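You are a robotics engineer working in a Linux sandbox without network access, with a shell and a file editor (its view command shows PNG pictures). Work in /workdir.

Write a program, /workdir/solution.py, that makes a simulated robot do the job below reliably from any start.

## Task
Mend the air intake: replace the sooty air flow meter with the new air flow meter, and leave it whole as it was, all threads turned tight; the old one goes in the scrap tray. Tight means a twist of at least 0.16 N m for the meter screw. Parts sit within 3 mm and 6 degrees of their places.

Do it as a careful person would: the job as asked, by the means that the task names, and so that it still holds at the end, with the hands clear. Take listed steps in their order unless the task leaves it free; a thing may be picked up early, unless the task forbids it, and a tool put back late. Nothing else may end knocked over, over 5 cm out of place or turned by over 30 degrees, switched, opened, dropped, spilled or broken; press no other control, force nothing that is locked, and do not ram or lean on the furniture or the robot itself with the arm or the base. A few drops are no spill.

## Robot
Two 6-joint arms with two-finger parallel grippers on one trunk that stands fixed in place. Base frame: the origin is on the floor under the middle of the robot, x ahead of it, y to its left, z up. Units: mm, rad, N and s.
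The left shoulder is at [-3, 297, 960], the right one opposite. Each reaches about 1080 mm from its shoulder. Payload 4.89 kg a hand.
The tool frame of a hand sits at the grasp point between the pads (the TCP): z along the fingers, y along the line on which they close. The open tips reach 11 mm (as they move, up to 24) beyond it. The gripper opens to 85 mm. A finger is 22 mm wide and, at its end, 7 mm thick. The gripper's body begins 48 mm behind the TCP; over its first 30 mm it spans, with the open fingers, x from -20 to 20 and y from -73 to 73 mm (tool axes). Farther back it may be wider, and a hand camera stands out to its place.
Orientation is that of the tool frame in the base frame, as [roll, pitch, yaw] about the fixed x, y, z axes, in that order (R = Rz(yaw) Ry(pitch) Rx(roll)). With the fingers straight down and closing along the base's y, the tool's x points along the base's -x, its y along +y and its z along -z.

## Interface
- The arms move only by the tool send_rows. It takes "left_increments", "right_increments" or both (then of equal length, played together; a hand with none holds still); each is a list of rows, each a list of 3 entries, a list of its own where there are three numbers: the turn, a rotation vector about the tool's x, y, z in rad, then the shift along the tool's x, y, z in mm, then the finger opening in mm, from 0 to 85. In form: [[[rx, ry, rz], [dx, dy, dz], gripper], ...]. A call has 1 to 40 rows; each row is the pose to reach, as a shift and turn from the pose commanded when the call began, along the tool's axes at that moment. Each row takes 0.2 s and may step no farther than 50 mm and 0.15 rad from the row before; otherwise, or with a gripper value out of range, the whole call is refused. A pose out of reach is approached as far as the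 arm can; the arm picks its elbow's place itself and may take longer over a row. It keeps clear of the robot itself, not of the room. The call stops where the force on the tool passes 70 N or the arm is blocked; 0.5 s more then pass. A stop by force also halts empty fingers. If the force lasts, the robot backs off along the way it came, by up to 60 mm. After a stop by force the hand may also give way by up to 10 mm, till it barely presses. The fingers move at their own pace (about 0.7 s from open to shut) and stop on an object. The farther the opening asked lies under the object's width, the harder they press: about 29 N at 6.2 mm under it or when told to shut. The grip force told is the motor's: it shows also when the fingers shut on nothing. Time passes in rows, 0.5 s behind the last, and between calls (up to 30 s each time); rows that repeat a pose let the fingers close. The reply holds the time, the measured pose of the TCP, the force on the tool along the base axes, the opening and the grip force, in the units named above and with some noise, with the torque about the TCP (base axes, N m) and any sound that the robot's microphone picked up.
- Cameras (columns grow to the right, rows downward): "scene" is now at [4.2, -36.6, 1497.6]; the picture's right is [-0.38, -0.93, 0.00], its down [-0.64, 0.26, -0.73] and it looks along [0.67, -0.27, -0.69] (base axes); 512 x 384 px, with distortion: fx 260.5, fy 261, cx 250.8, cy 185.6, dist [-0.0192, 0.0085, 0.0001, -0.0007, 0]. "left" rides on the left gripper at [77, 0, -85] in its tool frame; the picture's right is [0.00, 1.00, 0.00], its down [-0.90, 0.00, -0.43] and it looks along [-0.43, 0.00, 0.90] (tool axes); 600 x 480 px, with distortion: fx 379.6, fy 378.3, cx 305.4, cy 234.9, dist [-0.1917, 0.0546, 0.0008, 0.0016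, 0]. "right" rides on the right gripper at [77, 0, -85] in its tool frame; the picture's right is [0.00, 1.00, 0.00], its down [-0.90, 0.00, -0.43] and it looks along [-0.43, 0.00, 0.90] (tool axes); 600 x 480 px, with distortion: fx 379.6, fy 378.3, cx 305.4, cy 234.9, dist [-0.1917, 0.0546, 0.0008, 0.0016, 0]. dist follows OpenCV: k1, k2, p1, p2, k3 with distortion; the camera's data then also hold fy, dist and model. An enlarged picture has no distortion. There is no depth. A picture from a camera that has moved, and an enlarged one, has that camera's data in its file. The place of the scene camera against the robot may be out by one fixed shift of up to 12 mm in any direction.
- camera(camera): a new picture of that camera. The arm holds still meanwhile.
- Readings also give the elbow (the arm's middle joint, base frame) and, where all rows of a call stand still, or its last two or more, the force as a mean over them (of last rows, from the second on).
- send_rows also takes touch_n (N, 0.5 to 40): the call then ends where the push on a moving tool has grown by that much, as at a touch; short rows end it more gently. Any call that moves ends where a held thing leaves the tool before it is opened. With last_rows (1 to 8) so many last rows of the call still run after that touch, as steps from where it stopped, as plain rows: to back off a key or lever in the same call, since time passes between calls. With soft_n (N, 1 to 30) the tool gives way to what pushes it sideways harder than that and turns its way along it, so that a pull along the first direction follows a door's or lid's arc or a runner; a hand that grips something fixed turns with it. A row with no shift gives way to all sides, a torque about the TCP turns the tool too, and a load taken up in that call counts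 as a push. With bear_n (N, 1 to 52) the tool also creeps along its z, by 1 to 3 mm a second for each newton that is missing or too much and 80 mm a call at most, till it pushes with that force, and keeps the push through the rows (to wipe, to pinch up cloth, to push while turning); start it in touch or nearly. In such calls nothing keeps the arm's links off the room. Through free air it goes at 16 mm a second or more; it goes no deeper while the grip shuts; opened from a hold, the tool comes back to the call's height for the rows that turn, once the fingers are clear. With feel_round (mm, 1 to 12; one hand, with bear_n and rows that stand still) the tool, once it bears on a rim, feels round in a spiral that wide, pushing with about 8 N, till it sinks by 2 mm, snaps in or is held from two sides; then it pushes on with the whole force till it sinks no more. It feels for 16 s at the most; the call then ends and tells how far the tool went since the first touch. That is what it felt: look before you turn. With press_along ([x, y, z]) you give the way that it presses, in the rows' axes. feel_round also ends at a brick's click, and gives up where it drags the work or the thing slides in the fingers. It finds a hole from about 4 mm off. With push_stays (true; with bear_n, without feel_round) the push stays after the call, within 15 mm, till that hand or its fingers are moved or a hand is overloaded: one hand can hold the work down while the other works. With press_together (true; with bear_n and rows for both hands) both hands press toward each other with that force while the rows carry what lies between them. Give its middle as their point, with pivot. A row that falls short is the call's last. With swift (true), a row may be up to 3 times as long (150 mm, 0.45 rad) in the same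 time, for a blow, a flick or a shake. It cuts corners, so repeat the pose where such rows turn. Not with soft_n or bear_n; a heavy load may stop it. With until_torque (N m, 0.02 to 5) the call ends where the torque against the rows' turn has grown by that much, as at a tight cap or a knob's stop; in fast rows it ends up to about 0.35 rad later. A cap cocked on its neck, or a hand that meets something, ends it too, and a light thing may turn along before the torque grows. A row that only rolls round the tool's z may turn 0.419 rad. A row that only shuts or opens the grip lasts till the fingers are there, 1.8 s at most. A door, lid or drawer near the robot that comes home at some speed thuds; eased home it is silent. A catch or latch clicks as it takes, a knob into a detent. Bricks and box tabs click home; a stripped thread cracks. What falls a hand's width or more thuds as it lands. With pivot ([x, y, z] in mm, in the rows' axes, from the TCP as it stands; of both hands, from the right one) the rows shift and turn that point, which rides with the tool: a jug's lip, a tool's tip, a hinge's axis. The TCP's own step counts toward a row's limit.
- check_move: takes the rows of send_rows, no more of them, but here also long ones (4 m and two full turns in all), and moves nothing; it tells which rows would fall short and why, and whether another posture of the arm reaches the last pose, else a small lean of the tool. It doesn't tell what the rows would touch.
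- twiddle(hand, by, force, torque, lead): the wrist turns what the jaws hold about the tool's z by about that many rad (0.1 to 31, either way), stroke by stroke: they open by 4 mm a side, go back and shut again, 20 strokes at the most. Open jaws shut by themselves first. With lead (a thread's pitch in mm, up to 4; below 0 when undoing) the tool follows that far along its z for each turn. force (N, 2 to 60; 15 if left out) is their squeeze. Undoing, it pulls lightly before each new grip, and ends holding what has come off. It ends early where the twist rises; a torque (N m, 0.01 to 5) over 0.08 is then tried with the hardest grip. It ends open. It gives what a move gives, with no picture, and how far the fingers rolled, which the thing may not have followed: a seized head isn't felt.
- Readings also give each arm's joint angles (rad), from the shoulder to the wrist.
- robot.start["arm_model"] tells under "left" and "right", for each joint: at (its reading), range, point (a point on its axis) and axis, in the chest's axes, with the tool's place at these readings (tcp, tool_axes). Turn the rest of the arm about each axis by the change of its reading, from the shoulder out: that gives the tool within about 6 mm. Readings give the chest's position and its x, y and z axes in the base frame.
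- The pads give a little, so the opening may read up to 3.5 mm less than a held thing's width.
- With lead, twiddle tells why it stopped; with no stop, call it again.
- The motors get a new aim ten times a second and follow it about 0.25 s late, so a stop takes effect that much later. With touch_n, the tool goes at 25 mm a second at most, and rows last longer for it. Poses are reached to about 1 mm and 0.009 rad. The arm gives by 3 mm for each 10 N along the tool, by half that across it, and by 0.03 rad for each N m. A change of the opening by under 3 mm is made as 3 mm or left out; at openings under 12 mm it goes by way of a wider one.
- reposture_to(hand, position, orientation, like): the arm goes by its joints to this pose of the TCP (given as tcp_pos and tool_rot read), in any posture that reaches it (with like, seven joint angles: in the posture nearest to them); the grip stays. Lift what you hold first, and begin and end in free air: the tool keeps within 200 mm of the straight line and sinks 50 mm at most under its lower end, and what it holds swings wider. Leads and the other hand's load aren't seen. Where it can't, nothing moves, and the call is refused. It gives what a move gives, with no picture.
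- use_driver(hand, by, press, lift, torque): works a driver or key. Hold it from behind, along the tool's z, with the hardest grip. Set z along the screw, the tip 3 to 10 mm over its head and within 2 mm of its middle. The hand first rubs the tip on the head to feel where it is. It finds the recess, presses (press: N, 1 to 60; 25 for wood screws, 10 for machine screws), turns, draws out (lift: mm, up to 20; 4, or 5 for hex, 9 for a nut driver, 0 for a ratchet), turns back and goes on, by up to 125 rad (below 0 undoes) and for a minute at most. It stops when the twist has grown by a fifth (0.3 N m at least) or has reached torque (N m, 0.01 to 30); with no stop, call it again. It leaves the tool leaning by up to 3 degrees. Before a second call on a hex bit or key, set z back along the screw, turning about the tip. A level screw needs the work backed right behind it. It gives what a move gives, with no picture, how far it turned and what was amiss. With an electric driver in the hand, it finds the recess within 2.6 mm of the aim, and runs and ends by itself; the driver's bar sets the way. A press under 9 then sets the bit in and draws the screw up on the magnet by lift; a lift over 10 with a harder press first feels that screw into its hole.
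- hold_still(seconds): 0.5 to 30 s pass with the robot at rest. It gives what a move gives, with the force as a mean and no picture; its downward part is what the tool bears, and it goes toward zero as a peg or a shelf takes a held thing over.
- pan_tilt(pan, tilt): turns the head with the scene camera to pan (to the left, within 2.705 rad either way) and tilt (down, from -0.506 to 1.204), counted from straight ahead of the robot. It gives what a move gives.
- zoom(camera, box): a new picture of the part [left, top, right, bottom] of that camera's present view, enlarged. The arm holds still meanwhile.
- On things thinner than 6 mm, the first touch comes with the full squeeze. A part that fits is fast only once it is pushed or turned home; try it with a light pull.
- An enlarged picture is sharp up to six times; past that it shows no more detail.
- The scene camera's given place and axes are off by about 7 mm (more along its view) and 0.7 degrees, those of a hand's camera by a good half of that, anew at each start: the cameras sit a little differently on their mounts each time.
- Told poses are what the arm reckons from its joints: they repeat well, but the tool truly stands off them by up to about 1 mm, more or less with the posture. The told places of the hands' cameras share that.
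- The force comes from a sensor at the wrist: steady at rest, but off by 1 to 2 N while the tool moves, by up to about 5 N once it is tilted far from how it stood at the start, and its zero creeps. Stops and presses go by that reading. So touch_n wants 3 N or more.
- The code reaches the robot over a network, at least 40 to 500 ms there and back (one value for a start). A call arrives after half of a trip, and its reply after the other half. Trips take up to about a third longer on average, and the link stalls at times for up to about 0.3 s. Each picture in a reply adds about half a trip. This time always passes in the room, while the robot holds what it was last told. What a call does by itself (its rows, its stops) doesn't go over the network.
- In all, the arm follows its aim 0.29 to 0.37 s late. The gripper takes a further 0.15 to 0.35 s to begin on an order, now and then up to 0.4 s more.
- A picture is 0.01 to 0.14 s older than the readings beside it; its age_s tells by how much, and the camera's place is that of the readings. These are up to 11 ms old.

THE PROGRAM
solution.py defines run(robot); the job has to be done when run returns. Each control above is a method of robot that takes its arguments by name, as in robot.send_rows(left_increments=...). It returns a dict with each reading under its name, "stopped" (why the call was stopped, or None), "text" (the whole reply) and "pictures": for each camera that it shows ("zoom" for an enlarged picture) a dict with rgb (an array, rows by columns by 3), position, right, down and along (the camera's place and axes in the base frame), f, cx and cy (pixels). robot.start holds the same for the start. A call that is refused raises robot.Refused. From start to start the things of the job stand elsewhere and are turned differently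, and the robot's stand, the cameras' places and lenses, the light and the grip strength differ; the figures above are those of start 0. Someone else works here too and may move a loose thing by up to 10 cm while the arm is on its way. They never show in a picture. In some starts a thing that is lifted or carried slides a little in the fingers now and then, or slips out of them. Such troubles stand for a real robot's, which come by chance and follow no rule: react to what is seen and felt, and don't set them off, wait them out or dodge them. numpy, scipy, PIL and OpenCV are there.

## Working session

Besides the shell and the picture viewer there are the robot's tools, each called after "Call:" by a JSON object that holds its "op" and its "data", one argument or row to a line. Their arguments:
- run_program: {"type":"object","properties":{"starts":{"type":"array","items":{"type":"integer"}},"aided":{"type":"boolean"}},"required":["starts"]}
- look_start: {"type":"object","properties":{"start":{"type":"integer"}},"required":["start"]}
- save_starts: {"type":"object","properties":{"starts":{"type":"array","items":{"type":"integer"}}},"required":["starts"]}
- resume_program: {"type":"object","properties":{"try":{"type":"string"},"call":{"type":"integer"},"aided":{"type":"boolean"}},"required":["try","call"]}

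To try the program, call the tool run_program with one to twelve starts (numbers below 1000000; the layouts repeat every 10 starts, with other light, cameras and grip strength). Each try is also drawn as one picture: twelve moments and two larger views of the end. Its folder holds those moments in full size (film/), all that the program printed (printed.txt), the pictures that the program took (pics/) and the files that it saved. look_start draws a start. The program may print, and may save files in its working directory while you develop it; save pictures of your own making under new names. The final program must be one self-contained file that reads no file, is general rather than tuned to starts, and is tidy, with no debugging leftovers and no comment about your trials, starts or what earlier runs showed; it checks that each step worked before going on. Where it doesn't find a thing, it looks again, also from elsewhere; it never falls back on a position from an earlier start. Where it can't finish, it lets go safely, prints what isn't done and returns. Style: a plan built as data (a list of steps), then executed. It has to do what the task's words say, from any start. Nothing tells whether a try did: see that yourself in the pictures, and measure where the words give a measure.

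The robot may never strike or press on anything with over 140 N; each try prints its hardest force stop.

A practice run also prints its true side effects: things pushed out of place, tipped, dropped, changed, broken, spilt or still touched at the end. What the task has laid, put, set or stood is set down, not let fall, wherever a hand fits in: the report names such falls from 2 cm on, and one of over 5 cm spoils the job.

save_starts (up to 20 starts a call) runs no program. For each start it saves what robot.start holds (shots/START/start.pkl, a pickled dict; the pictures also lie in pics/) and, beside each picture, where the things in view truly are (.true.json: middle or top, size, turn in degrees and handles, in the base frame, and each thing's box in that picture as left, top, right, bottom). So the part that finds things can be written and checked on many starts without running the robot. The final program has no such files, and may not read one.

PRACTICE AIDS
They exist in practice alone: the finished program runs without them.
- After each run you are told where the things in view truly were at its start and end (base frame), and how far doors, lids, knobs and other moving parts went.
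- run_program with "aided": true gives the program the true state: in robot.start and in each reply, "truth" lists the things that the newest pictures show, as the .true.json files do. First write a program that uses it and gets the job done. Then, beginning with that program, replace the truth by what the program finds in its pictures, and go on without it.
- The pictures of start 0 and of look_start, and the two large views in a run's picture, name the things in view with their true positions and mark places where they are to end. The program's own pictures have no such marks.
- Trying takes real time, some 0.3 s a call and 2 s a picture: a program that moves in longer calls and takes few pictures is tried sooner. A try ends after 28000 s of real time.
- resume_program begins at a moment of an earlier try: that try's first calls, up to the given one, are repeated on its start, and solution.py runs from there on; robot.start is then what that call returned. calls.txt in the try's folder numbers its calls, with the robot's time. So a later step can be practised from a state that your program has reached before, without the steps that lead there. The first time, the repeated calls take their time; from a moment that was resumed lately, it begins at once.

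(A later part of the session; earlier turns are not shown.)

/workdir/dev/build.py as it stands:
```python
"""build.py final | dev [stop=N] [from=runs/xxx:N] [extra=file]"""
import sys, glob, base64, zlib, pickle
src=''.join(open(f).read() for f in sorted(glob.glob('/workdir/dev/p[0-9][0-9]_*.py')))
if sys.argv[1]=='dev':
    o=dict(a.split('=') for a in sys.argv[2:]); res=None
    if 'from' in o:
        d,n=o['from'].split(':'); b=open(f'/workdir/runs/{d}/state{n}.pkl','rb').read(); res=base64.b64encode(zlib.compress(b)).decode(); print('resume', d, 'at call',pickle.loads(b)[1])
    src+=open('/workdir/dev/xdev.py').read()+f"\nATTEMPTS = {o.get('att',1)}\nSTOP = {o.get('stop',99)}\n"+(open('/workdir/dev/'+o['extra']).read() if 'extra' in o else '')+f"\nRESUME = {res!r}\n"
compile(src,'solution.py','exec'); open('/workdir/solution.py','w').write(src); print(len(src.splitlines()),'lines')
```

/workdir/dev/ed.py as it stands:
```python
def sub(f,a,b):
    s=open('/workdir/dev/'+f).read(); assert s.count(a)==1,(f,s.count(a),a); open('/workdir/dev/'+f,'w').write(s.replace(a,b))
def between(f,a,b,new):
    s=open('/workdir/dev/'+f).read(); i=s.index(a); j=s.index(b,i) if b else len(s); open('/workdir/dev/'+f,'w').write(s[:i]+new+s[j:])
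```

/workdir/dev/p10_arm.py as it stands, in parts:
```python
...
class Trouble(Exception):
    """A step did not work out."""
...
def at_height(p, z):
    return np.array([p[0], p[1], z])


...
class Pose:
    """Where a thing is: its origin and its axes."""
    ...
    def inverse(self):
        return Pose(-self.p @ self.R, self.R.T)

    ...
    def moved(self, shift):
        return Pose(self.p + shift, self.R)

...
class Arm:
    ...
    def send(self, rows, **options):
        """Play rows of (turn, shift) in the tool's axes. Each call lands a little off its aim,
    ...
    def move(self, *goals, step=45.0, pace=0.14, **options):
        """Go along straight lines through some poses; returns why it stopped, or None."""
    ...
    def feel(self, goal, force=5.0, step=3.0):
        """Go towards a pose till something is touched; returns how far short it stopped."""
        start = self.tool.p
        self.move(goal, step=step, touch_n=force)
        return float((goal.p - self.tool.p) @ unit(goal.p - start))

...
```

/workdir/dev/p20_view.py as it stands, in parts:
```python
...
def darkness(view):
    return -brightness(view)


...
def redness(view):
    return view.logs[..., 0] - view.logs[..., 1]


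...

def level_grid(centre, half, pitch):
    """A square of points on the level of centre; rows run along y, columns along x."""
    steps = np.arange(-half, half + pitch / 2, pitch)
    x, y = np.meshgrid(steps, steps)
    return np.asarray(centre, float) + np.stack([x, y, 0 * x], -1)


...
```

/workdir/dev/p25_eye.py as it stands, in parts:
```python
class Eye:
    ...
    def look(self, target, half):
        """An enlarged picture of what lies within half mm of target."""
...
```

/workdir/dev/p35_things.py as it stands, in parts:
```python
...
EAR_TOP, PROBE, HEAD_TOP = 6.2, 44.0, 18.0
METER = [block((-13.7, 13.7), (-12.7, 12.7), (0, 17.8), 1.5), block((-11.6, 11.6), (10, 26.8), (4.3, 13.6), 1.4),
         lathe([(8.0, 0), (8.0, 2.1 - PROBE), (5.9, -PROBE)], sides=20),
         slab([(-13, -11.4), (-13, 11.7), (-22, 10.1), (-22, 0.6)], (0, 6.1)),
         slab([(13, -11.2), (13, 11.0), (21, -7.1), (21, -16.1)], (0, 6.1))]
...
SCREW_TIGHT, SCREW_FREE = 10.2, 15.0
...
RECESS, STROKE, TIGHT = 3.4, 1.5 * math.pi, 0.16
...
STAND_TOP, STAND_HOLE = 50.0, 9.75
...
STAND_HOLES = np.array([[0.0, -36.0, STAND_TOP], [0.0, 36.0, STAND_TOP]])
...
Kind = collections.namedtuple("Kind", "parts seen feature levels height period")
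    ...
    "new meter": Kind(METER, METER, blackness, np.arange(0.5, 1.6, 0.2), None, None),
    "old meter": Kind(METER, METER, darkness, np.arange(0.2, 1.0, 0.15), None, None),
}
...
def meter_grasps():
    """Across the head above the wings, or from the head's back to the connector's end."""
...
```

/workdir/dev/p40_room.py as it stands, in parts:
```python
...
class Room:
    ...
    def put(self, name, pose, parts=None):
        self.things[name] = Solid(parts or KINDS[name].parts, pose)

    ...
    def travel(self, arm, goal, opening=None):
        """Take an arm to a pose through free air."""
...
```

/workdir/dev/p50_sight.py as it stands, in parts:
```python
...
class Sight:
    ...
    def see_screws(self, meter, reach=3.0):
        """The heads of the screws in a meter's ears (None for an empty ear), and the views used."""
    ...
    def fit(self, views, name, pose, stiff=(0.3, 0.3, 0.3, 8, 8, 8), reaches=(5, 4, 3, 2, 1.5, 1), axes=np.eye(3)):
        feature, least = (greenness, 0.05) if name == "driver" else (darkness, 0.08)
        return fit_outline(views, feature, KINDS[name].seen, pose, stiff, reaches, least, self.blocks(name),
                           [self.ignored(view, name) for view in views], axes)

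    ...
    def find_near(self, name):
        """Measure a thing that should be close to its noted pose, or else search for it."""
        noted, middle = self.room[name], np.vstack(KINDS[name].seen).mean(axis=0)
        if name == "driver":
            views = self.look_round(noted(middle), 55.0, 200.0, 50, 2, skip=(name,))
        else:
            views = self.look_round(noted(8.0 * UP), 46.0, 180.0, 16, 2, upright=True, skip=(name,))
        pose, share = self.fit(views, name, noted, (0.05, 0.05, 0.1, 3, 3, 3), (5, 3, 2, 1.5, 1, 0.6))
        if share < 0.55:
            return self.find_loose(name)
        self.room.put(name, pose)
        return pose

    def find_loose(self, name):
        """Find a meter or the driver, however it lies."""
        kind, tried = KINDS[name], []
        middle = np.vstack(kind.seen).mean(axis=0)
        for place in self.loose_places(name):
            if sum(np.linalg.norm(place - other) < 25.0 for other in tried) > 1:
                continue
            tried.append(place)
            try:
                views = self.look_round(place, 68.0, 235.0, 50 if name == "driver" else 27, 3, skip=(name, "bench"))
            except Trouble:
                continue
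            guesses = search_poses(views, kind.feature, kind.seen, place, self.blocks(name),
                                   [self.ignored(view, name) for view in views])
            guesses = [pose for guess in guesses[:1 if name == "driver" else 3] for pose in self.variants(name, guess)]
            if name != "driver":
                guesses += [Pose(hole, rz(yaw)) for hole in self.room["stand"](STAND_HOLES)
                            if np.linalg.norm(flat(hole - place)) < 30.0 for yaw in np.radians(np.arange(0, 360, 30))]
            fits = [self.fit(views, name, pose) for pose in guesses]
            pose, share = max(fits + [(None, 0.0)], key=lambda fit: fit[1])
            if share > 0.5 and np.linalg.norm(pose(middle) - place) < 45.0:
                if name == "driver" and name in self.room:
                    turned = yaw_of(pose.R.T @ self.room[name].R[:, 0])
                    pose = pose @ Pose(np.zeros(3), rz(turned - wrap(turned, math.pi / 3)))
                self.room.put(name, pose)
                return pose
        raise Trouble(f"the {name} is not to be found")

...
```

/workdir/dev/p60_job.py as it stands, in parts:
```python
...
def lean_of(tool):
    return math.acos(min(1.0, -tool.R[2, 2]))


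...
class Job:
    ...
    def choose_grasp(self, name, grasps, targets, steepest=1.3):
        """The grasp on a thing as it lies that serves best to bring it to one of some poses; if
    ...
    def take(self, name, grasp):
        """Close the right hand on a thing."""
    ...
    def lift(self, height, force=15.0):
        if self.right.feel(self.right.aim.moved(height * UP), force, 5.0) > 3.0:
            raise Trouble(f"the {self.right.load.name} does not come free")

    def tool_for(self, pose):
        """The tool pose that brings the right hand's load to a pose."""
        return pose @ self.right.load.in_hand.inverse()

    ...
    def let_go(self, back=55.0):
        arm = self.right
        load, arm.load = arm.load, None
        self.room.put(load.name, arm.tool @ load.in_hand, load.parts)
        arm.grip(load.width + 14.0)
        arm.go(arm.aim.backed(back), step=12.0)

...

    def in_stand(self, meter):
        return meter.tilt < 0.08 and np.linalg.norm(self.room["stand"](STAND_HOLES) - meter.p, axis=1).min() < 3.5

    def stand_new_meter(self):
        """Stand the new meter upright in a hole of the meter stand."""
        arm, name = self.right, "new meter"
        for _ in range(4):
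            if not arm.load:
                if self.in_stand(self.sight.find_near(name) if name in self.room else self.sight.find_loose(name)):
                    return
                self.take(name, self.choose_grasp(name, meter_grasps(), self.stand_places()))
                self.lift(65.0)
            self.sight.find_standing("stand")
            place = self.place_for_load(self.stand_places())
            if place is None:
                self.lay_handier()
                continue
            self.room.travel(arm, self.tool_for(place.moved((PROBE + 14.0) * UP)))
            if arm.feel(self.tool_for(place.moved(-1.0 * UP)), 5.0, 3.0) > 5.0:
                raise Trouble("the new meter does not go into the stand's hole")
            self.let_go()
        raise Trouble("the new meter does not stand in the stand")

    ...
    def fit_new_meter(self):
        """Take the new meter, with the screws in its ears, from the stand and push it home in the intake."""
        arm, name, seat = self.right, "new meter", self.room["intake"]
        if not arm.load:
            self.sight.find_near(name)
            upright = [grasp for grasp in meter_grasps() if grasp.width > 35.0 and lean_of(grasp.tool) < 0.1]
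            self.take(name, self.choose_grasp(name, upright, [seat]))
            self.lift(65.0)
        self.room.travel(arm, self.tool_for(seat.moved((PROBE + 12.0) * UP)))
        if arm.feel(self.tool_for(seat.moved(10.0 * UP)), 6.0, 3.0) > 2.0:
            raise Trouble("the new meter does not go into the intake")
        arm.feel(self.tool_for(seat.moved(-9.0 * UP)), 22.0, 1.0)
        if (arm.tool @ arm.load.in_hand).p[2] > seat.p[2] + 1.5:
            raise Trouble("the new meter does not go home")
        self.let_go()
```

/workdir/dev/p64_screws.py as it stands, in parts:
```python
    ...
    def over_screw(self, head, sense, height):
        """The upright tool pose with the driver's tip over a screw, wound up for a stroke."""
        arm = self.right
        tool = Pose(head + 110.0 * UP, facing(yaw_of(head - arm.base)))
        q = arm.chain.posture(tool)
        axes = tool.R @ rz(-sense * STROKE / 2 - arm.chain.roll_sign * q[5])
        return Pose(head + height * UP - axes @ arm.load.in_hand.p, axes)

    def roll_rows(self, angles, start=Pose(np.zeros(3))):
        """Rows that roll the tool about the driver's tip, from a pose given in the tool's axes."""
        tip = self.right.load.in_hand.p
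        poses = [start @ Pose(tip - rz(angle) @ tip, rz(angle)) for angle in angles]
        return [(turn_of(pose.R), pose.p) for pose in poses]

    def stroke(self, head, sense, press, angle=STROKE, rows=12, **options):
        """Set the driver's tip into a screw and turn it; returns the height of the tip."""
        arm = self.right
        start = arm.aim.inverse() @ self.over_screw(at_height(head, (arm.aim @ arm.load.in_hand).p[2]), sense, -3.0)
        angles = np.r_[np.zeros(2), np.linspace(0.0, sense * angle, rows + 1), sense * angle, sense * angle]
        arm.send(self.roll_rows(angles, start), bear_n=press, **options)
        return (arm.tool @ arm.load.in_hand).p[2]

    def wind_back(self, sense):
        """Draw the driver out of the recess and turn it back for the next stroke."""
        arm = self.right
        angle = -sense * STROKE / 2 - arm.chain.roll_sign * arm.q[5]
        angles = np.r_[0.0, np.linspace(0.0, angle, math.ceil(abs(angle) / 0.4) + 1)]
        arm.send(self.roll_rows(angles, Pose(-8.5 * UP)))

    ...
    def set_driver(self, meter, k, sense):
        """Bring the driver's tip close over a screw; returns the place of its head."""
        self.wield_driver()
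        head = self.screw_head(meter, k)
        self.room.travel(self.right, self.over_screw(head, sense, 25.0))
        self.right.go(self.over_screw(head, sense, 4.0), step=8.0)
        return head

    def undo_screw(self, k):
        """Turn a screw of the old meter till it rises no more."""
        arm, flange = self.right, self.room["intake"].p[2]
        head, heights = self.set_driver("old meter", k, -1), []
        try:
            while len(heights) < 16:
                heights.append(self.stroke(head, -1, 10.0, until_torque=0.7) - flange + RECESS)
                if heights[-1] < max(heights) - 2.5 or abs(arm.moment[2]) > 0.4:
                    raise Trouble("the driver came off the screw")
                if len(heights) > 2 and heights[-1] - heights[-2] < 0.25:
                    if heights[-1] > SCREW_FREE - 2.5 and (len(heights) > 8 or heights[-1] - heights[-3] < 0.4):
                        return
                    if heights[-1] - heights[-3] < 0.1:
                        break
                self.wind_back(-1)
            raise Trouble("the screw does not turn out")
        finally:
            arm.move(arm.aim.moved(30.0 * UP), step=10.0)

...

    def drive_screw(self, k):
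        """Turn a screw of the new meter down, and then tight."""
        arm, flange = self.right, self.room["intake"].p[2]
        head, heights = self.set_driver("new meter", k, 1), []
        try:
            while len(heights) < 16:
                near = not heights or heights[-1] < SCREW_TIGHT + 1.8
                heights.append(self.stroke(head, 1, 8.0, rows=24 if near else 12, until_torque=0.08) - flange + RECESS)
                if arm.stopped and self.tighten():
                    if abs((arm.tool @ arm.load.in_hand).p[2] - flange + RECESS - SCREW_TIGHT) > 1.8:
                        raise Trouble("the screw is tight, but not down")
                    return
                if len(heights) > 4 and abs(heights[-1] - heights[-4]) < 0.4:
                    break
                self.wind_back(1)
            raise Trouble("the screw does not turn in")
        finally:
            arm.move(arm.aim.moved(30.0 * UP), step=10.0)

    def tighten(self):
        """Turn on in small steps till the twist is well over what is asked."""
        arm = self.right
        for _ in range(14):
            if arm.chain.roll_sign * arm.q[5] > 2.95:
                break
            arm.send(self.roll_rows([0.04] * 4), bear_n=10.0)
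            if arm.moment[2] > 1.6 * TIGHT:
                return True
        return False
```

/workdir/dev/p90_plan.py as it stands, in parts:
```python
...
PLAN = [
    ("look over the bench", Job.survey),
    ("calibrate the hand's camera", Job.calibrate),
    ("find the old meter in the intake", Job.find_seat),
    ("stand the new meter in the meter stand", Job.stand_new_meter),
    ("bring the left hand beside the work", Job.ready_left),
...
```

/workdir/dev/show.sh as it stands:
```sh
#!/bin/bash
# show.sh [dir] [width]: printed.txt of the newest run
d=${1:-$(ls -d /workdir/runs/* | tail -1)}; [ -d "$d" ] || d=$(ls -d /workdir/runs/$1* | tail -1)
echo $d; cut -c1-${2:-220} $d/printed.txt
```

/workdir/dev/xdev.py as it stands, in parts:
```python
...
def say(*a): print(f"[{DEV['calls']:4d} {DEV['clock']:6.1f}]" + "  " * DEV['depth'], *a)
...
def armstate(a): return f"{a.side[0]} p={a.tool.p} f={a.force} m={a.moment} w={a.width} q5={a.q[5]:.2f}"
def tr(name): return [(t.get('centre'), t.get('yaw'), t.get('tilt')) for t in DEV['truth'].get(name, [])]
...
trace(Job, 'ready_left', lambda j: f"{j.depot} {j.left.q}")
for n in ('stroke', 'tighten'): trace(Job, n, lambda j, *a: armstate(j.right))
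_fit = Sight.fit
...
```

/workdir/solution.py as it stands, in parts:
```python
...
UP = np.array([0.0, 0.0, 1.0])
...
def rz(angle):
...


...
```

View /workdir/pics/m.png

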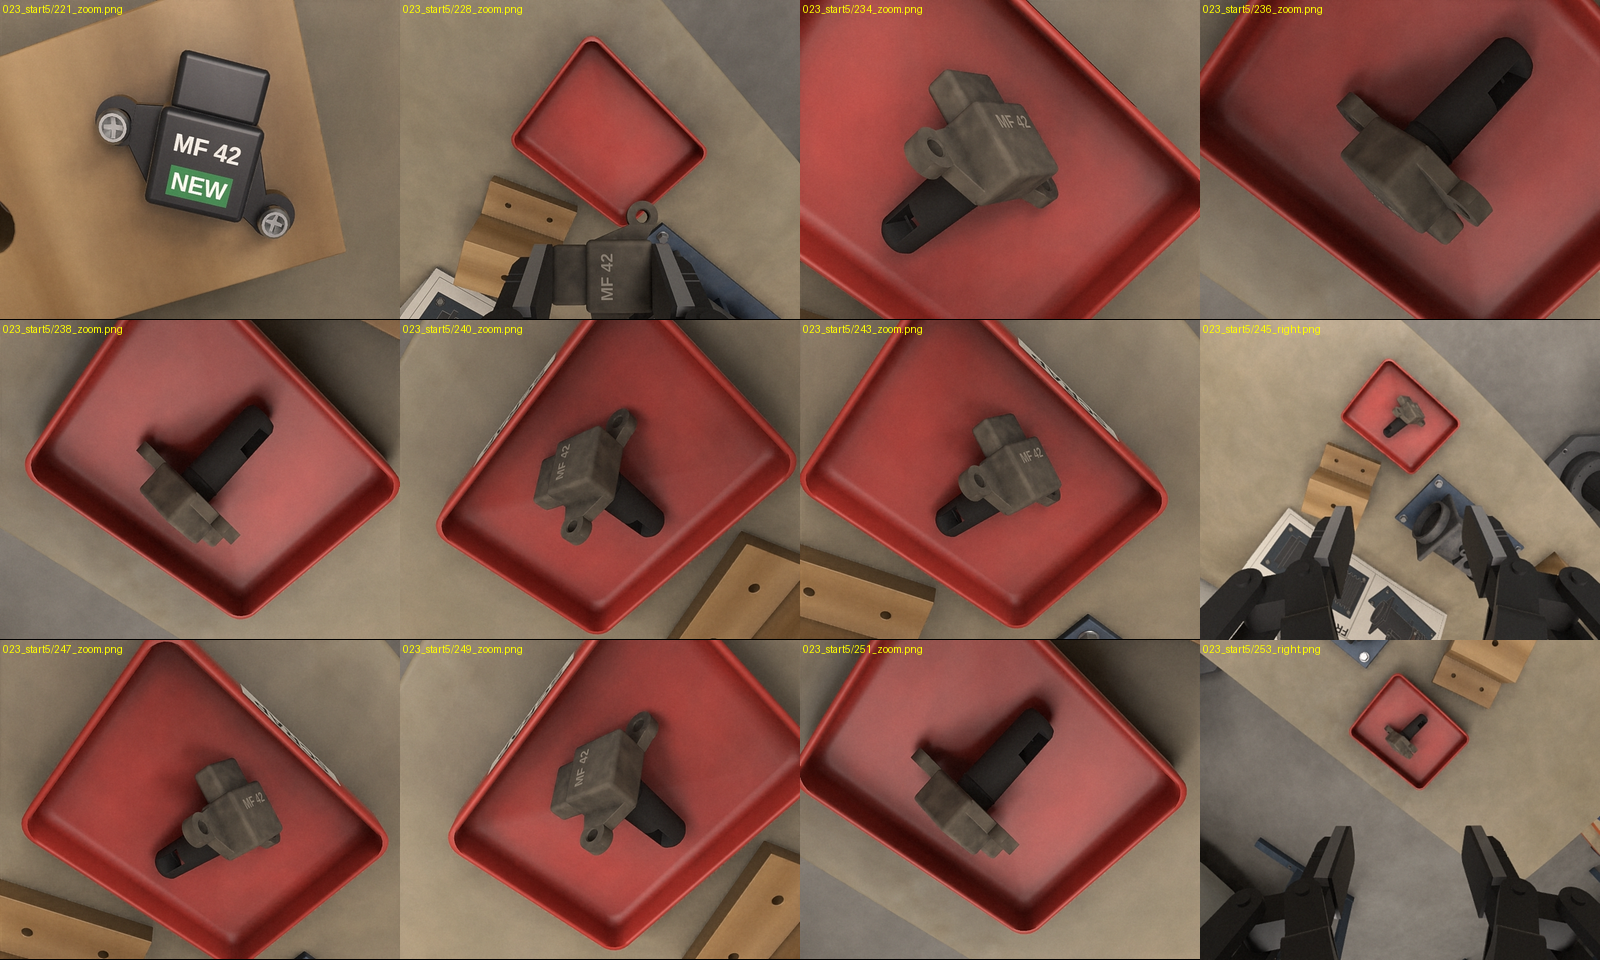

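```bash
cd /workdir/dev; python3 - <<'E'
from ed import *
sub('p20_view.py','''def level_grid(''','''def drabness(view):
    """High on dark, dull things, also against the red tray."""
    return darkness(view) - 2.0 * redness(view)


def level_grid(''')
sub('p35_things.py','''Kind(METER, METER, darkness,''','''Kind(METER, METER, drabness,''')
sub('p50_sight.py','''        feature, least = (greenness, 0.05) if name == "driver" else (darkness, 0.08)
''','''        feature, least = {"driver": (greenness, 0.05), "new meter": (darkness, 0.08), "old meter": (drabness, 0.08)}[name]
''')
sub('p50_sight.py','''            fits = [self.fit(views, name, pose) for pose in guesses]
''','''            fits = [self.fit(views, name, pose) for pose in guesses]
            fits = [fit for fit in fits if fit[0](np.vstack(kind.parts))[:, 2].min() > self.level - 4.0]
''')
E
python3 build.py dev from=022_start5:11
```

```text
resume 022_start5 at call 178
1977 lines
```

Call:
{"op": "resume_program", "data": {
  "try": "runs/022_start5",
  "call": 178,
  "aided": true
}}

```text
start 5: the program ran to its end; ended at 577 s after 32 calls; force stops 0; side effects: meter new is still touched; meter driver is still touched; picture: runs/024_start5/film.png
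truly, at the start (base frame, mm): new air flow meter middle [517.0, -116.0, 757.0], turned -26.0 degrees; meter screw middle [799.0, -248.0, 837.0], turned -45.0 degrees; meter screw middle [822.0, -294.0, 837.0], turned -45.0 degrees; sooty air flow meter middle [816.0, -265.0, 822.0], turned -45.0 degrees; scrap tray top [902.0, -478.0, 744.0], turned -45.0 degrees; meter stand middle [626.0, -110.0, 765.0], turned -45.0 degrees
truly, at the end (base frame, mm): new air flow meter middle [816.0, -266.0, 897.0], turned -44.0 degrees; meter screw middle [798.0, -249.0, 912.0], turned -125.0 degrees; meter screw middle [822.0, -294.0, 913.0], turned -140.0 degrees; sooty air flow meter middle [903.0, -479.0, 759.0], turned 155.0 degrees; scrap tray top [902.0, -478.0, 744.0], turned -45.0 degrees; green screwdriver middle [451.0, 39.0, 869.0], turned 59.0 degrees; meter stand middle [626.0, -110.0, 765.0], turned -45.0 degrees; tool stand middle [1001.0, -384.0, 770.0], turned -27.0 degrees; leaflet middle [1043.0, -117.0, 873.0], turned -47.0 degrees; scrap tray middle [902.0, -478.0, 752.0], turned -45.0 degrees
6]      stop: stopped in row 16 (right hand): the force on the tool changed by as much as was asked; the commanded pose now lies on the row's line, as far along as the tool g
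[ 186  516.6] feel [P([ 875.29 -497.87  786.94] y-150.0 t148.0), 4.00, 2.50] -> 5.36 r p=[ 875.4 -497.7  792.3] f=[-0.6  0.4  0.2] m=[-0.09 -0.08 -0.05] w=39.9 q5=-0.83 
[ 187  519.0]   grip [53.90] -> 53.50 r p=[ 875.4 -498.1  792.7] f=[-0.6  0.4  0.9] m=[-0.11 -0.04 -0.04] w=53.5 q5=-0.83 
[ 188  520.9] let_go [] -> None  
[ 198  539.4]   find_loose [old meter] -> P([ 891.2  -482.32  765.93] y154.6 t71.4)  cpu 2.8
[ 198  539.4]        shares [0.39, 0.34, 0.32, 0.34, 0.82, 0.53]
[ 198  539.4] find_near [old meter] -> P([ 891.2  -482.32  765.93] y154.6 t71.4)  cpu 3.0
[ 198  539.4]      shares [0.39, 0.34, 0.32, 0.34, 0.82, 0.53]
[ 198  539.4] ==== 12 push the new meter home
[ 202  552.0] find_near [new meter] -> P([ 601.07 -134.83  791.08] y-165.1 t1.1)  
[ 202  552.0]      shares [0.82]
[ 202  552.0] choose_grasp [new meter, [G(w40.0 z[-0.  0. -1.] y[ 0. -1.  0.]), G(w40.0 z[-0.  0. -1.] y[0. 1. 0.])], [P([ 813.12 -269.41  835.92] y-44.9 t0.0)]] -> G(w40.0 z[-0.  0. -1.] y[ 0. -1.  0.])  
[ 204  555.5]   still_there [new meter] -> True  
[ 204  555.5]        shares [0.86]
[ 205  559.3]   feel [P([ 602.91 -141.11  817.38] y-165.1 t178.9), 6.00, 5.00] -> 0.02 r p=[ 603.3 -141.   817.4] f=[-0.4 -0.1  0.9] m=[ 0.02 -0.07  0.  ] w=53.5 q5=0.00 
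[ 206  561.5]   grip [0.00] -> 39.90 r p=[ 603.3 -141.   817.4] f=[-0.2 -0.2  1. ] m=[ 0.04 -0.03 -0.01] w=39.9 q5=0.00 
[ 206  561.5] take [new meter, G(w40.0 z[-0.  0. -1.] y[ 0. -1.  0.])] -> None  
[ 207  565.2] feel [P([ 603.08 -141.06  882.39] y-165.1 t179.0), 15.00, 5.00] -> 0.19 r p=[ 603.  -141.2  882.2] f=[ 0.  -0.1 -0.2] m=[ 0.02 -0.02 -0.05] w=39.9 q5=0.00 
[ 209  573.6]      stop: stopped in row 14 (right hand): the force on the tool changed by as much as was asked; the commanded pose now lies on the row's line, as far along as the tool g
[ 209  573.6] feel [P([ 817.77 -264.16  872.12] y-44.9 t180.0), 6.00, 3.00] -> 14.97 r p=[ 818.1 -263.6  887.1] f=[-0.9  0.6 -2.3] m=[ 0.06 -0.17 -0.04] w=39.9 q5=-2.33 
push the new meter home: the new meter does not go into the intake
[ 210  576.7]   feel [P([ 818.1 -263.6  937.1] y-44.8 t179.9), 20.00, 5.00] -> -0.40 r p=[ 817.6 -264.4  937.5] f=[-0.4  0.2 -0.6] m=[-0.01 -0.05 -0.01] w=39.9 q5=-2.33 
[ 210  576.7] recover [] -> None  
[ 210  576.7] FAILED push the new meter home
[ 210  576.7] end
```

```bash
cd /workdir/dev; cat > x3.py <<'E'
def fit_new_meter(self):
    arm, name, seat = self.right, "new meter", self.room["intake"]
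    self.sight.find_near(name)
    upright = [grasp for grasp in meter_grasps() if grasp.width > 35.0 and lean_of(grasp.tool) < 0.1]
    self.take(name, self.choose_grasp(name, upright, [seat]))
    self.lift(65.0)
    self.room.travel(arm, self.tool_for(seat.moved((PROBE + 12.0) * UP)))
    self.sight.eye.look(seat.p + 40 * UP, 60.0)
    say(armstate(arm), tr('new air flow meter'))
    for h in list(range(44, 8, -4)) + list(range(8, -8, -1)):
        arm.move(self.tool_for(seat.moved(h * UP)), step=2.0)
        say(h, np.round((arm.tool @ arm.load.in_hand).p - seat.p, 1), armstate(arm))
        if arm.force[2] > 25: break
    self.sight.eye.look(seat.p, 60.0)
    say(tr('new air flow meter'), tr('meter screw'))
    self.let_go()
    self.sight.see_screws(seat)
    say(tr('new air flow meter'), tr('meter screw'))
PLAN[12] = ('fit', fit_new_meter)
E
python3 build.py dev from=024_start5:12 extra=x3.py
```

```text
resume 024_start5 at call 198
1996 lines
```

Call:
{"op": "resume_program", "data": {
  "try": "runs/024_start5",
  "call": 198,
  "aided": true
}}

```text
start 5: the program ran to its end; ended at 836 s after 126 calls; force stops 0; side effects: none; picture: runs/025_start5/film.png
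truly, at the start (base frame, mm): new air flow meter middle [517.0, -116.0, 757.0], turned -26.0 degrees; meter screw middle [799.0, -248.0, 837.0], turned -45.0 degrees; meter screw middle [822.0, -294.0, 837.0], turned -45.0 degrees; sooty air flow meter middle [816.0, -265.0, 822.0], turned -45.0 degrees; scrap tray top [902.0, -478.0, 744.0], turned -45.0 degrees; meter stand middle [626.0, -110.0, 765.0], turned -45.0 degrees
truly, at the end (base frame, mm): new air flow meter middle [816.0, -265.0, 822.0], turned -45.0 degrees; meter screw middle [799.0, -248.0, 837.0], turned -126.0 degrees; meter screw middle [822.0, -294.0, 842.0], turned -141.0 degrees; sooty air flow meter middle [903.0, -479.0, 759.0], turned 155.0 degrees; scrap tray top [902.0, -478.0, 744.0], turned -45.0 degrees; green screwdriver middle [809.0, -265.0, 903.0], turned -37.0 degrees; meter stand middle [626.0, -110.0, 765.0], turned -45.0 degrees; leaflet middle [1043.0, -117.0, 873.0], turned -47.0 degrees; tool stand middle [1001.0, -384.0, 770.0], turned -27.0 degrees; scrap tray middle [902.0, -478.0, 752.0], turned -45.0 degrees
 264  690.1] stroke [[ 799.06 -248.29  851.85], 1, 8.00] -> 845.39 r p=[ 797.9 -248.7  949.9] f=[0.  2.6 6.1] m=[ 0.05 -0.05  0.01] w=26.9 q5=2.35 
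[ 266  695.6]      stop: stopped in row 4 (right hand): the torque grew by the amount asked; the commanded pose is now the measured one
[ 266  695.6] stroke [[ 799.06 -248.29  851.85], 1, 8.00] -> 845.20 r p=[ 798.  -247.1  949.7] f=[-0.6 -0.4  1.4] m=[ 0.06 -0.12  0.  ] w=26.9 q5=-2.35 
[ 280  720.5] tighten [] -> False r p=[ 799.2 -246.6  949.8] f=[-2.2 -0.6  8.5] m=[ 0.06 -0.01  0.  ] w=26.9 q5=-1.79 
[ 282  727.5] stroke [[ 799.06 -248.29  851.85], 1, 8.00] -> 844.60 r p=[ 797.9 -249.1  949.1] f=[-1.5  0.   6.6] m=[-0.03 -0.04 -0.02] w=26.9 q5=2.36 
[ 284  732.9]      stop: stopped in row 4 (right hand): the torque grew by the amount asked; the commanded pose is now the measured one
[ 284  732.9] stroke [[ 799.06 -248.29  851.85], 1, 8.00] -> 844.70 r p=[ 797.4 -246.7  949.2] f=[-0.5  0.4  1.7] m=[-0.03 -0.09 -0.03] w=26.9 q5=-2.36 
[ 298  757.9] tighten [] -> False r p=[ 798.4 -246.4  949.1] f=[-1.3  0.2  8.7] m=[-0.04  0.03 -0.01] w=26.9 q5=-1.80 
[ 300  764.4] stroke [[ 799.06 -248.29  851.85], 1, 8.00] -> 844.30 r p=[ 797.6 -249.   948.8] f=[-1.2  1.3  8.9] m=[ 0.05  0.04 -0.02] w=26.9 q5=2.36 
[ 302  775.2]      stop: stopped in row 29 (right hand): the torque grew by the amount asked; the commanded pose is now the measured one
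[ 302  775.2] stroke [[ 799.06 -248.29  851.85], 1, 8.00] -> 843.59 r p=[ 797.9 -248.7  948.1] f=[-0.2 -0.3  1.6] m=[ 0.08 -0.02 -0.01] w=26.9 q5=2.35 
[ 316  800.1] tighten [] -> False r p=[ 797.8 -247.8  948. ] f=[-1.3 -0.3  8.3] m=[ 0.02  0.02 -0.03] w=26.9 q5=2.91 
[ 318  811.9] stroke [[ 799.06 -248.29  851.85], 1, 8.00] -> 842.71 r p=[ 797.1 -249.1  947.2] f=[-1.3  1.4  8.8] m=[0.06 0.03 0.02] w=26.9 q5=2.35 
[ 320  822.5] stroke [[ 799.06 -248.29  851.85], 1, 8.00] -> 839.40 r p=[ 797.5 -249.5  943.9] f=[-0.9  0.9  6.3] m=[-0.25  0.1   0.97] w=30.9 q5=2.32 
[ 322  831.9]      stop: stopped in row 24 (right hand): the held thing left the tool; the commanded pose is now the measured one
[ 322  831.9] stroke RAISED the driver slipped out of the fingers
drive the first screw: the driver slipped out of the fingers
[ 324  836.3]   feel [P([ 797.99 -247.87 1016.  ] y103.5 t179.7), 20.00, 5.00] -> -0.19 r p=[ 797.9 -247.2 1016.2] f=[-0.2  0.5  0.7] m=[-0.07 -0.03 -0.02] w=0.0 q5=1.38 
[ 324  836.3] recover [] -> None  
[ 324  836.3] FAILED drive the first screw
[ 324  836.3] end
```

```bash
cd /workdir; dev/show.sh "" 200 | head -90
```

```text
/workdir/runs/025_start5
[ 198  539.8] ==== 12 fit
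[ 202  549.2] find_near [new meter] -> P([ 601.01 -134.9   791.86] y-165.1 t1.1)  
[ 202  549.2]      shares [0.85]
[ 202  549.2] choose_grasp [new meter, [G(w40.0 z[-0.  0. -1.] y[ 0. -1.  0.]), G(w40.0 z[-0.  0. -1.] y[0. 1. 0.])], [P([ 813.12 -269.41  835.92] y-44.9 t0.0)]] -> G(w40.0 z[-0.  0. -1.] y[ 0. -1.  0
[ 204  552.7]   still_there [new meter] -> True  
[ 204  552.7]        shares [0.89]
[ 205  556.6]   feel [P([ 602.85 -141.15  818.16] y-165.1 t178.9), 6.00, 5.00] -> 0.44 r p=[ 603.2 -141.1  818.6] f=[-0.7  0.3  0.7] m=[-0.04 -0.11  0.  ] w=53.5 q5=0.00 
[ 206  558.9]   grip [0.00] -> 39.90 r p=[ 603.2 -141.   818.6] f=[-0.9  0.3  0.6] m=[-0.05 -0.13  0.  ] w=39.9 q5=0.00 
[ 206  558.9] take [new meter, G(w40.0 z[-0.  0. -1.] y[ 0. -1.  0.])] -> None  
[ 207  562.6] feel [P([ 603.   -141.1   883.35] y-165.1 t178.9), 15.00, 5.00] -> 0.35 r p=[ 602.7 -141.2  883. ] f=[-0.2  0.6  0. ] m=[-0.1  -0.01 -0.03] w=39.9 q5=0.00 
[ 209  567.4] r p=[ 818.4 -263.9  918.4] f=[-0.3  0.7  0.5] m=[-0.1  -0.05  0.  ] w=39.9 q5=-2.33 [([816.0, -265.0, 877.0], -45.0, 1)]
[ 210  570.1] 44 [-0.2  0.4 44.4] r p=[ 817.6 -263.7  906.9] f=[-0.2  0.6  0.2] m=[-0.08 -0.03  0.01] w=39.9 q5=-2.33
[ 211  571.6] 40 [ 0.2  0.3 40.1] r p=[ 818.  -263.9  902.6] f=[0.  0.2 0.2] m=[-0.03  0.01 -0.01] w=39.9 q5=-2.33
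[ 212  573.2] 36 [-0.   0.3 35.4] r p=[ 817.8 -263.9  897.9] f=[-0.8  0.2  0.5] m=[-0.02 -0.12  0.02] w=39.9 q5=-2.33
[ 213  574.6] 32 [ 0.2  0.1 32.1] r p=[ 818.  -264.1  894.6] f=[-0.5 -0.1  0.6] m=[ 0.03 -0.07  0.  ] w=39.9 q5=-2.33
[ 214  576.2] 28 [ 0.5  0.7 28.6] r p=[ 818.2 -263.5  891.2] f=[0.6 1.9 2.5] m=[ 0.   -0.1  -0.02] w=39.9 q5=-2.33
[ 215  577.8] 24 [ 0.5 -0.  26.5] r p=[ 818.3 -264.4  889.1] f=[0.3 2.3 6.1] m=[ 0.21  0.03 -0.02] w=39.9 q5=-2.33
[ 216  579.6] 20 [ 0.6  0.3 20.7] r p=[ 818.4 -264.   883.3] f=[2.5 2.5 6.6] m=[ 0.12 -0.12  0.01] w=39.9 q5=-2.33
[ 217  581.2] 16 [ 0.4  0.6 18.8] r p=[ 818.1 -263.6  881.4] f=[ 1.3  3.  11.9] m=[ 0.1  -0.06  0.  ] w=39.9 q5=-2.33
[ 218  583.0] 12 [0.1 0.3 9. ] r p=[ 817.8 -263.9  871.6] f=[3.5 5.  7.3] m=[ 0.18 -0.19  0.01] w=39.9 q5=-2.33
[ 219  584.2] 8 [0.1 0.5 8.2] r p=[ 817.8 -263.8  870.8] f=[3.6 4.7 7.1] m=[ 0.25 -0.23  0.01] w=39.9 q5=-2.33
[ 220  585.4] 7 [0.5 0.6 7.5] r p=[ 818.3 -263.6  870. ] f=[3.8 5.3 7.3] m=[ 0.23 -0.26  0.01] w=39.9 q5=-2.32
[ 221  586.6] 6 [0.3 0.4 5.2] r p=[ 818.1 -263.9  867.8] f=[4.7 6.7 5.7] m=[ 0.29 -0.31 -0.02] w=39.9 q5=-2.32
[ 222  587.8] 5 [0.3 0.4 4.8] r p=[ 818.1 -263.9  867.4] f=[4.6 7.  7.8] m=[ 0.31 -0.29 -0.02] w=39.9 q5=-2.32
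[ 223  589.0] 4 [0.3 0.3 4.6] r p=[ 818.1 -263.9  867.1] f=[4.6 7.3 7.8] m=[ 0.33 -0.32 -0.02] w=39.9 q5=-2.33
[ 224  590.1] 3 [0.2 0.5 3.2] r p=[ 818.  -263.7  865.7] f=[4.9 6.7 7.6] m=[ 0.37 -0.26 -0.01] w=39.9 q5=-2.33
[ 225  591.2] 2 [0.2 0.6 2. ] r p=[ 818.  -263.6  864.5] f=[4.8 6.9 7.8] m=[ 0.33 -0.29 -0.01] w=39.9 q5=-2.33
[ 226  592.5] 1 [0.2 0.6 1.8] r p=[ 818.  -263.6  864.3] f=[4.9 6.9 7.8] m=[ 0.32 -0.3  -0.01] w=39.9 q5=-2.33
[ 227  593.8] 0 [0.2 0.3 1. ] r p=[ 818.  -264.   863.6] f=[4.2 6.7 9.9] m=[ 0.23 -0.32  0.04] w=39.9 q5=-2.33
[ 228  595.0] -1 [0.2 0.2 1. ] r p=[ 818.  -264.1  863.6] f=[ 3.7  7.2 12.1] m=[ 0.23 -0.29  0.01] w=39.9 q5=-2.33
[ 229  596.4] -2 [0.2 0.3 0.9] r p=[ 817.9 -264.   863.5] f=[ 1.7  6.7 17.9] m=[ 0.36 -0.27 -0.15] w=39.9 q5=-2.33
[ 230  597.7] -3 [0.2 0.3 0.9] r p=[ 817.9 -264.   863.5] f=[ 0.8  8.7 25.2] m=[ 0.3  -0.38 -0.03] w=39.9 q5=-2.33
[ 231  597.7] [([816.0, -265.0, 822.0], -45.0, 1)] [([799.0, -248.0, 842.0], -126.0, 0), ([822.0, -294.0, 842.0], -141.0, 0)]
[ 232  600.6]   grip [53.90] -> 53.50 r p=[ 817.9 -264.   863.5] f=[-0.5  0.3  1.1] m=[-0.05 -0.08 -0.01] w=53.5 q5=-2.33 
[ 234  604.1] let_go [] -> None  
[ 238  612.1] see_screws [P([ 813.12 -269.41  835.92] y-44.9 t0.0)] -> [[[ 799.07 -248.13  851.43], [ 822.44 -294.02  851.32]], [V, V]]  
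[ 238  612.1] [([816.0, -265.0, 822.0], -45.0, 0)] [([799.0, -248.0, 842.0], -126.0, 0), ([822.0, -294.0, 842.0], -141.0, 0)]
[ 238  612.1] ==== 13 drive the first screw
[ 242  622.8] find_near [driver] -> P([451.47  40.21 807.06] y58.7 t1.6)  
[ 242  622.8]      shares [0.82]
[ 242  622.8] choose_grasp [driver, [G(w27.0 z[-0.  0. -1.] y[-0.87 -0.5   0.  ]), G(w27.0 z[ 0. -0. -1.] y[0.87 0.5  0.  ])], [P([451.47  40.21 807.06] y58.7 t1.6)]] -> G(w27.0 z[ 0. -0. -1.] y[0.87 
[ 244  628.2]   still_there [driver] -> True  
[ 244  628.2]        shares [0.88]
[ 245  632.1]   feel [P([451.39  37.37 911.59] y178.7 t178.4), 6.00, 5.00] -> -0.18 r p=[452.2  37.3 911.4] f=[-0.6  0.   0.7] m=[-0.01 -0.1  -0.01] w=40.7 q5=0.65 
[ 246  633.7]   grip [0.00] -> 26.90 r p=[452.3  37.3 911.4] f=[-0.8 -0.1  1.1] m=[ 0.26 -0.11  0.01] w=26.9 q5=0.66 
[ 246  633.7] take [driver, G(w27.0 z[ 0. -0. -1.] y[0.87 0.5  0.  ])] -> None  
[ 247  635.6] grip [40.00] -> 39.90 l p=[451.   47.7 846. ] f=[ 1.7 -2.8 -3. ] m=[-0.26  0.   -0.03] w=39.9 q5=-1.46 
[ 248  639.3] feel [P([451.77  37.34 976.51] y178.6 t178.4), 15.00, 5.00] -> 0.11 r p=[451.9  37.3 976.4] f=[-0.1  0.6 -0.2] m=[-0.1  -0.01 -0.04] w=26.9 q5=0.66 
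[ 251  641.9] inspect_driver [] -> [P([  1.52   0.34 104.51] y120.1 t179.4), 0.97]  
[ 255  653.0] see_screws [P([ 813.29 -269.15  836.85] y-44.7 t0.2)] -> [[[ 799.06 -248.29  851.85], [ 822.39 -294.08  851.85]], [V, V]]  
[ 258  664.2] stroke [[ 799.06 -248.29  851.85], 1, 8.00] -> 847.09 r p=[ 797.6 -248.8  951.6] f=[-1.6  0.9  7. ] m=[-0.06 -0.01 -0.03] w=26.9 q5=2.36 
[ 260  672.7] stroke [[ 799.06 -248.29  851.85], 1, 8.00] -> 846.19 r p=[ 797.8 -248.9  950.7] f=[-1.6  0.5  6.8] m=[-0.02 -0.03 -0.02] w=26.9 q5=2.35 
[ 262  681.4] stroke [[ 799.06 -248.29  851.85], 1, 8.00] -> 846.01 r p=[ 797.6 -249.2  950.5] f=[-0.7 -0.2  6. ] m=[-0.02 -0.03 -0.01] w=26.9 q5=2.35 
[ 264  690.1] stroke [[ 799.06 -248.29  851.85], 1, 8.00] -> 845.39 r p=[ 797.9 -248.7  949.9] f=[0.  2.6 6.1] m=[ 0.05 -0.05  0.01] w=26.9 q5=2.35 
[ 266  695.6]      stop: stopped in row 4 (right hand): the torque grew by the amount asked; the commanded pose is now the measured one
[ 266  695.6] stroke [[ 799.06 -248.29  851.85], 1, 8.00] -> 845.20 r p=[ 798.  -247.1  949.7] f=[-0.6 -0.4  1.4] m=[ 0.06 -0.12  0.  ] w=26.9 q5=-2.35 
[ 280  720.5] tighten [] -> False r p=[ 799.2 -246.6  949.8] f=[-2.2 -0.6  8.5] m=[ 0.06 -0.01  0.  ] w=26.9 q5=-1.79 
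[ 282  727.5] stroke [[ 799.06 -248.29  851.85], 1, 8.00] -> 844.60 r p=[ 797.9 -249.1  949.1] f=[-1.5  0.   6.6] m=[-0.03 -0.04 -0.02] w=26.9 q5=2.36 
[ 284  732.9]      stop: stopped in row 4 (right hand): the torque grew by the amount asked; the commanded pose is now the measured one
[ 284  732.9] stroke [[ 799.06 -248.29  851.85], 1, 8.00] -> 844.70 r p=[ 797.4 -246.7  949.2] f=[-0.5  0.4  1.7] m=[-0.03 -0.09 -0.03] w=26.9 q5=-2.36 
[ 298  757.9] tighten [] -> False r p=[ 798.4 -246.4  949.1] f=[-1.3  0.2  8.7] m=[-0.04  0.03 -0.01] w=26.9 q5=-1.80 
[ 300  764.4] stroke [[ 799.06 -248.29  851.85], 1, 8.00] -> 844.30 r p=[ 797.6 -249.   948.8] f=[-1.2  1.3  8.9] m=[ 0.05  0.04 -0.02] w=26.9 q5=2.36 
[ 302  775.2]      stop: stopped in row 29 (right hand): the torque grew by the amount asked; the commanded pose is now the measured one
[ 302  775.2] stroke [[ 799.06 -248.29  851.85], 1, 8.00] -> 843.59 r p=[ 797.9 -248.7  948.1] f=[-0.2 -0.3  1.6] m=[ 0.08 -0.02 -0.01] w=26.9 q5=2.35 
[ 316  800.1] tighten [] -> False r p=[ 797.8 -247.8  948. ] f=[-1.3 -0.3  8.3] m=[ 0.02  0.02 -0.03] w=26.9 q5=2.91 
[ 318  811.9] stroke [[ 799.06 -248.29  851.85], 1, 8.00] -> 842.71 r p=[ 797.1 -249.1  947.2] f=[-1.3  1.4  8.8] m=[0.06 0.03 0.02] w=26.9 q5=2.35 
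[ 320  822.5] stroke [[ 799.06 -248.29  851.85], 1, 8.00] -> 839.40 r p=[ 797.5 -249.5  943.9] f=[-0.9  0.9  6.3] m=[-0.25  0.1   0.97] w=30.9 q5=2.32 
[ 322  831.9]      stop: stopped in row 24 (right hand): the held thing left the tool; the commanded pose is now the measured one
[ 322  831.9] stroke RAISED the driver slipped out of the fingers
drive the first screw: the driver slipped out of the fingers
[ 324  836.3]   feel [P([ 797.99 -247.87 1016.  ] y103.5 t179.7), 20.00, 5.00] -> -0.19 r p=[ 797.9 -247.2 1016.2] f=[-0.2  0.5  0.7] m=[-0.07 -0.03 -0.02] w=0.0 q5=1.38 
[ 324  836.3] recover [] -> None  
[ 324  836.3] FAILED drive the first screw
[ 324  836.3] end
```

```bash
cd /workdir/dev; python3 - <<'E'
from ed import *
between('p64_screws.py','    def stroke(self','    def wind_back','''    def stroke(self, head, sense, press, angle=STROKE, rows=12, **options):
        """Set the driver's tip into a screw and turn it; returns how high the head stands over the flange."""
        arm = self.right
        start = arm.aim.inverse() @ self.over_screw(at_height(head, (arm.aim @ arm.load.in_hand).p[2]), sense, -3.0)
        return self.turn_on(sense * angle, press, rows, start, **options)

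    def turn_on(self, angle, press, rows, start=Pose(np.zeros(3)), **options):
        arm = self.right
        arm.send(self.roll_rows(np.r_[0.0, 0.0, np.linspace(0.0, angle, rows + 1), angle, angle], start), bear_n=press, **options)
        return (arm.tool @ arm.load.in_hand).p[2] + RECESS - self.room["intake"].p[2]

''')
sub('p64_screws.py','''        arm, flange = self.right, self.room["intake"].p[2]
        head, heights = self.set_driver("old meter", k, -1), []''','''        arm = self.right
        head, heights = self.set_driver("old meter", k, -1), []''')
sub('p64_screws.py','''self.stroke(head, -1, 10.0, until_torque=0.7) - flange + RECESS)''','''self.stroke(head, -1, 10.0))''')
between('p64_screws.py','    def drive_screw(self',None,'''    def drive_screw(self, k):
        """Turn a screw of the new meter down, and then tight."""
        arm = self.right
        head = self.set_driver("new meter", k, 1)
        heights = [head[2] - self.room["intake"].p[2]]
        try:
            while len(heights) < 16:
                if heights[-1] > SCREW_TIGHT + 2.2:
                    heights.append(self.stroke(head, 1, 10.0))
                else:
                    height = self.stroke(head, 1, 10.0, STROKE / 2, 20, until_torque=0.15)
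                    tight = self.tighten()
                    if not tight:
                        height = self.turn_on(2.2 - arm.chain.roll_sign * arm.q[5], 10.0, 20, until_torque=0.15)
                        tight = self.tighten()
                    if tight:
                        if abs(height - SCREW_TIGHT) > 1.8:
                            raise Trouble("the screw is tight, but not down")
                        return
                    heights.append(height)
                if len(heights) > 4 and abs(heights[-1] - heights[-4]) < 0.4:
                    break
                self.wind_back(1)
            raise Trouble("the screw does not turn in")
        finally:
            arm.move(arm.aim.moved(30.0 * UP), step=10.0)

    def tighten(self):
        """If the screw has begun to resist, turn on in small steps till the twist is well over what is asked."""
        arm = self.right
        resists = arm.stopped or arm.moment[2] > 0.08
        while resists and arm.chain.roll_sign * arm.q[5] < 2.95:
            arm.send(self.roll_rows([0.05] * 4), bear_n=10.0)
            say('tighten', armstate(arm))
            if arm.moment[2] > 1.6 * TIGHT:
                return True
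            resists = arm.moment[2] > 0.06
        return False
''')
between('p60_job.py','        if arm.feel(self.tool_for(seat.moved(10.0 * UP))','        if (arm.tool @','''        if arm.feel(self.tool_for(seat.moved((PROBE - 8.0) * UP)), 6.0, 2.0) > 2.0:
            raise Trouble("the new meter does not go into the intake")
        arm.feel(self.tool_for(seat.moved(-9.0 * UP)), 24.0, 2.0)
''')
sub('p50_sight.py','''            return self.find_loose(name)
        self.room.put(name, pose)
        return pose
''','''            return self.find_loose(name)
        if name != "driver" and self.in_stand(pose):
            upright = Pose(at_height(pose(8.0 * UP), self.level + STAND_TOP), rz(pose.yaw))
            pose = self.fit(views, name, upright, (0, 0, 0.1, 3, 3, 0), (1.5, 1, 0.6))[0]
        self.room.put(name, pose)
        return pose

    def in_stand(self, meter):
        return meter.tilt < 0.08 and np.linalg.norm(self.room["stand"](STAND_HOLES) - meter.p, axis=1).min() < 3.5
''')
between('p60_job.py','    def in_stand(self','    def stand_new_meter','')
sub('p60_job.py','if self.in_stand(','if self.sight.in_stand(')
sub('xdev.py',"('stroke', 'tighten')","('turn_on',)")
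E
python3 build.py dev from=024_start5:12
```

```text
resume 024_start5 at call 198
1992 lines
```

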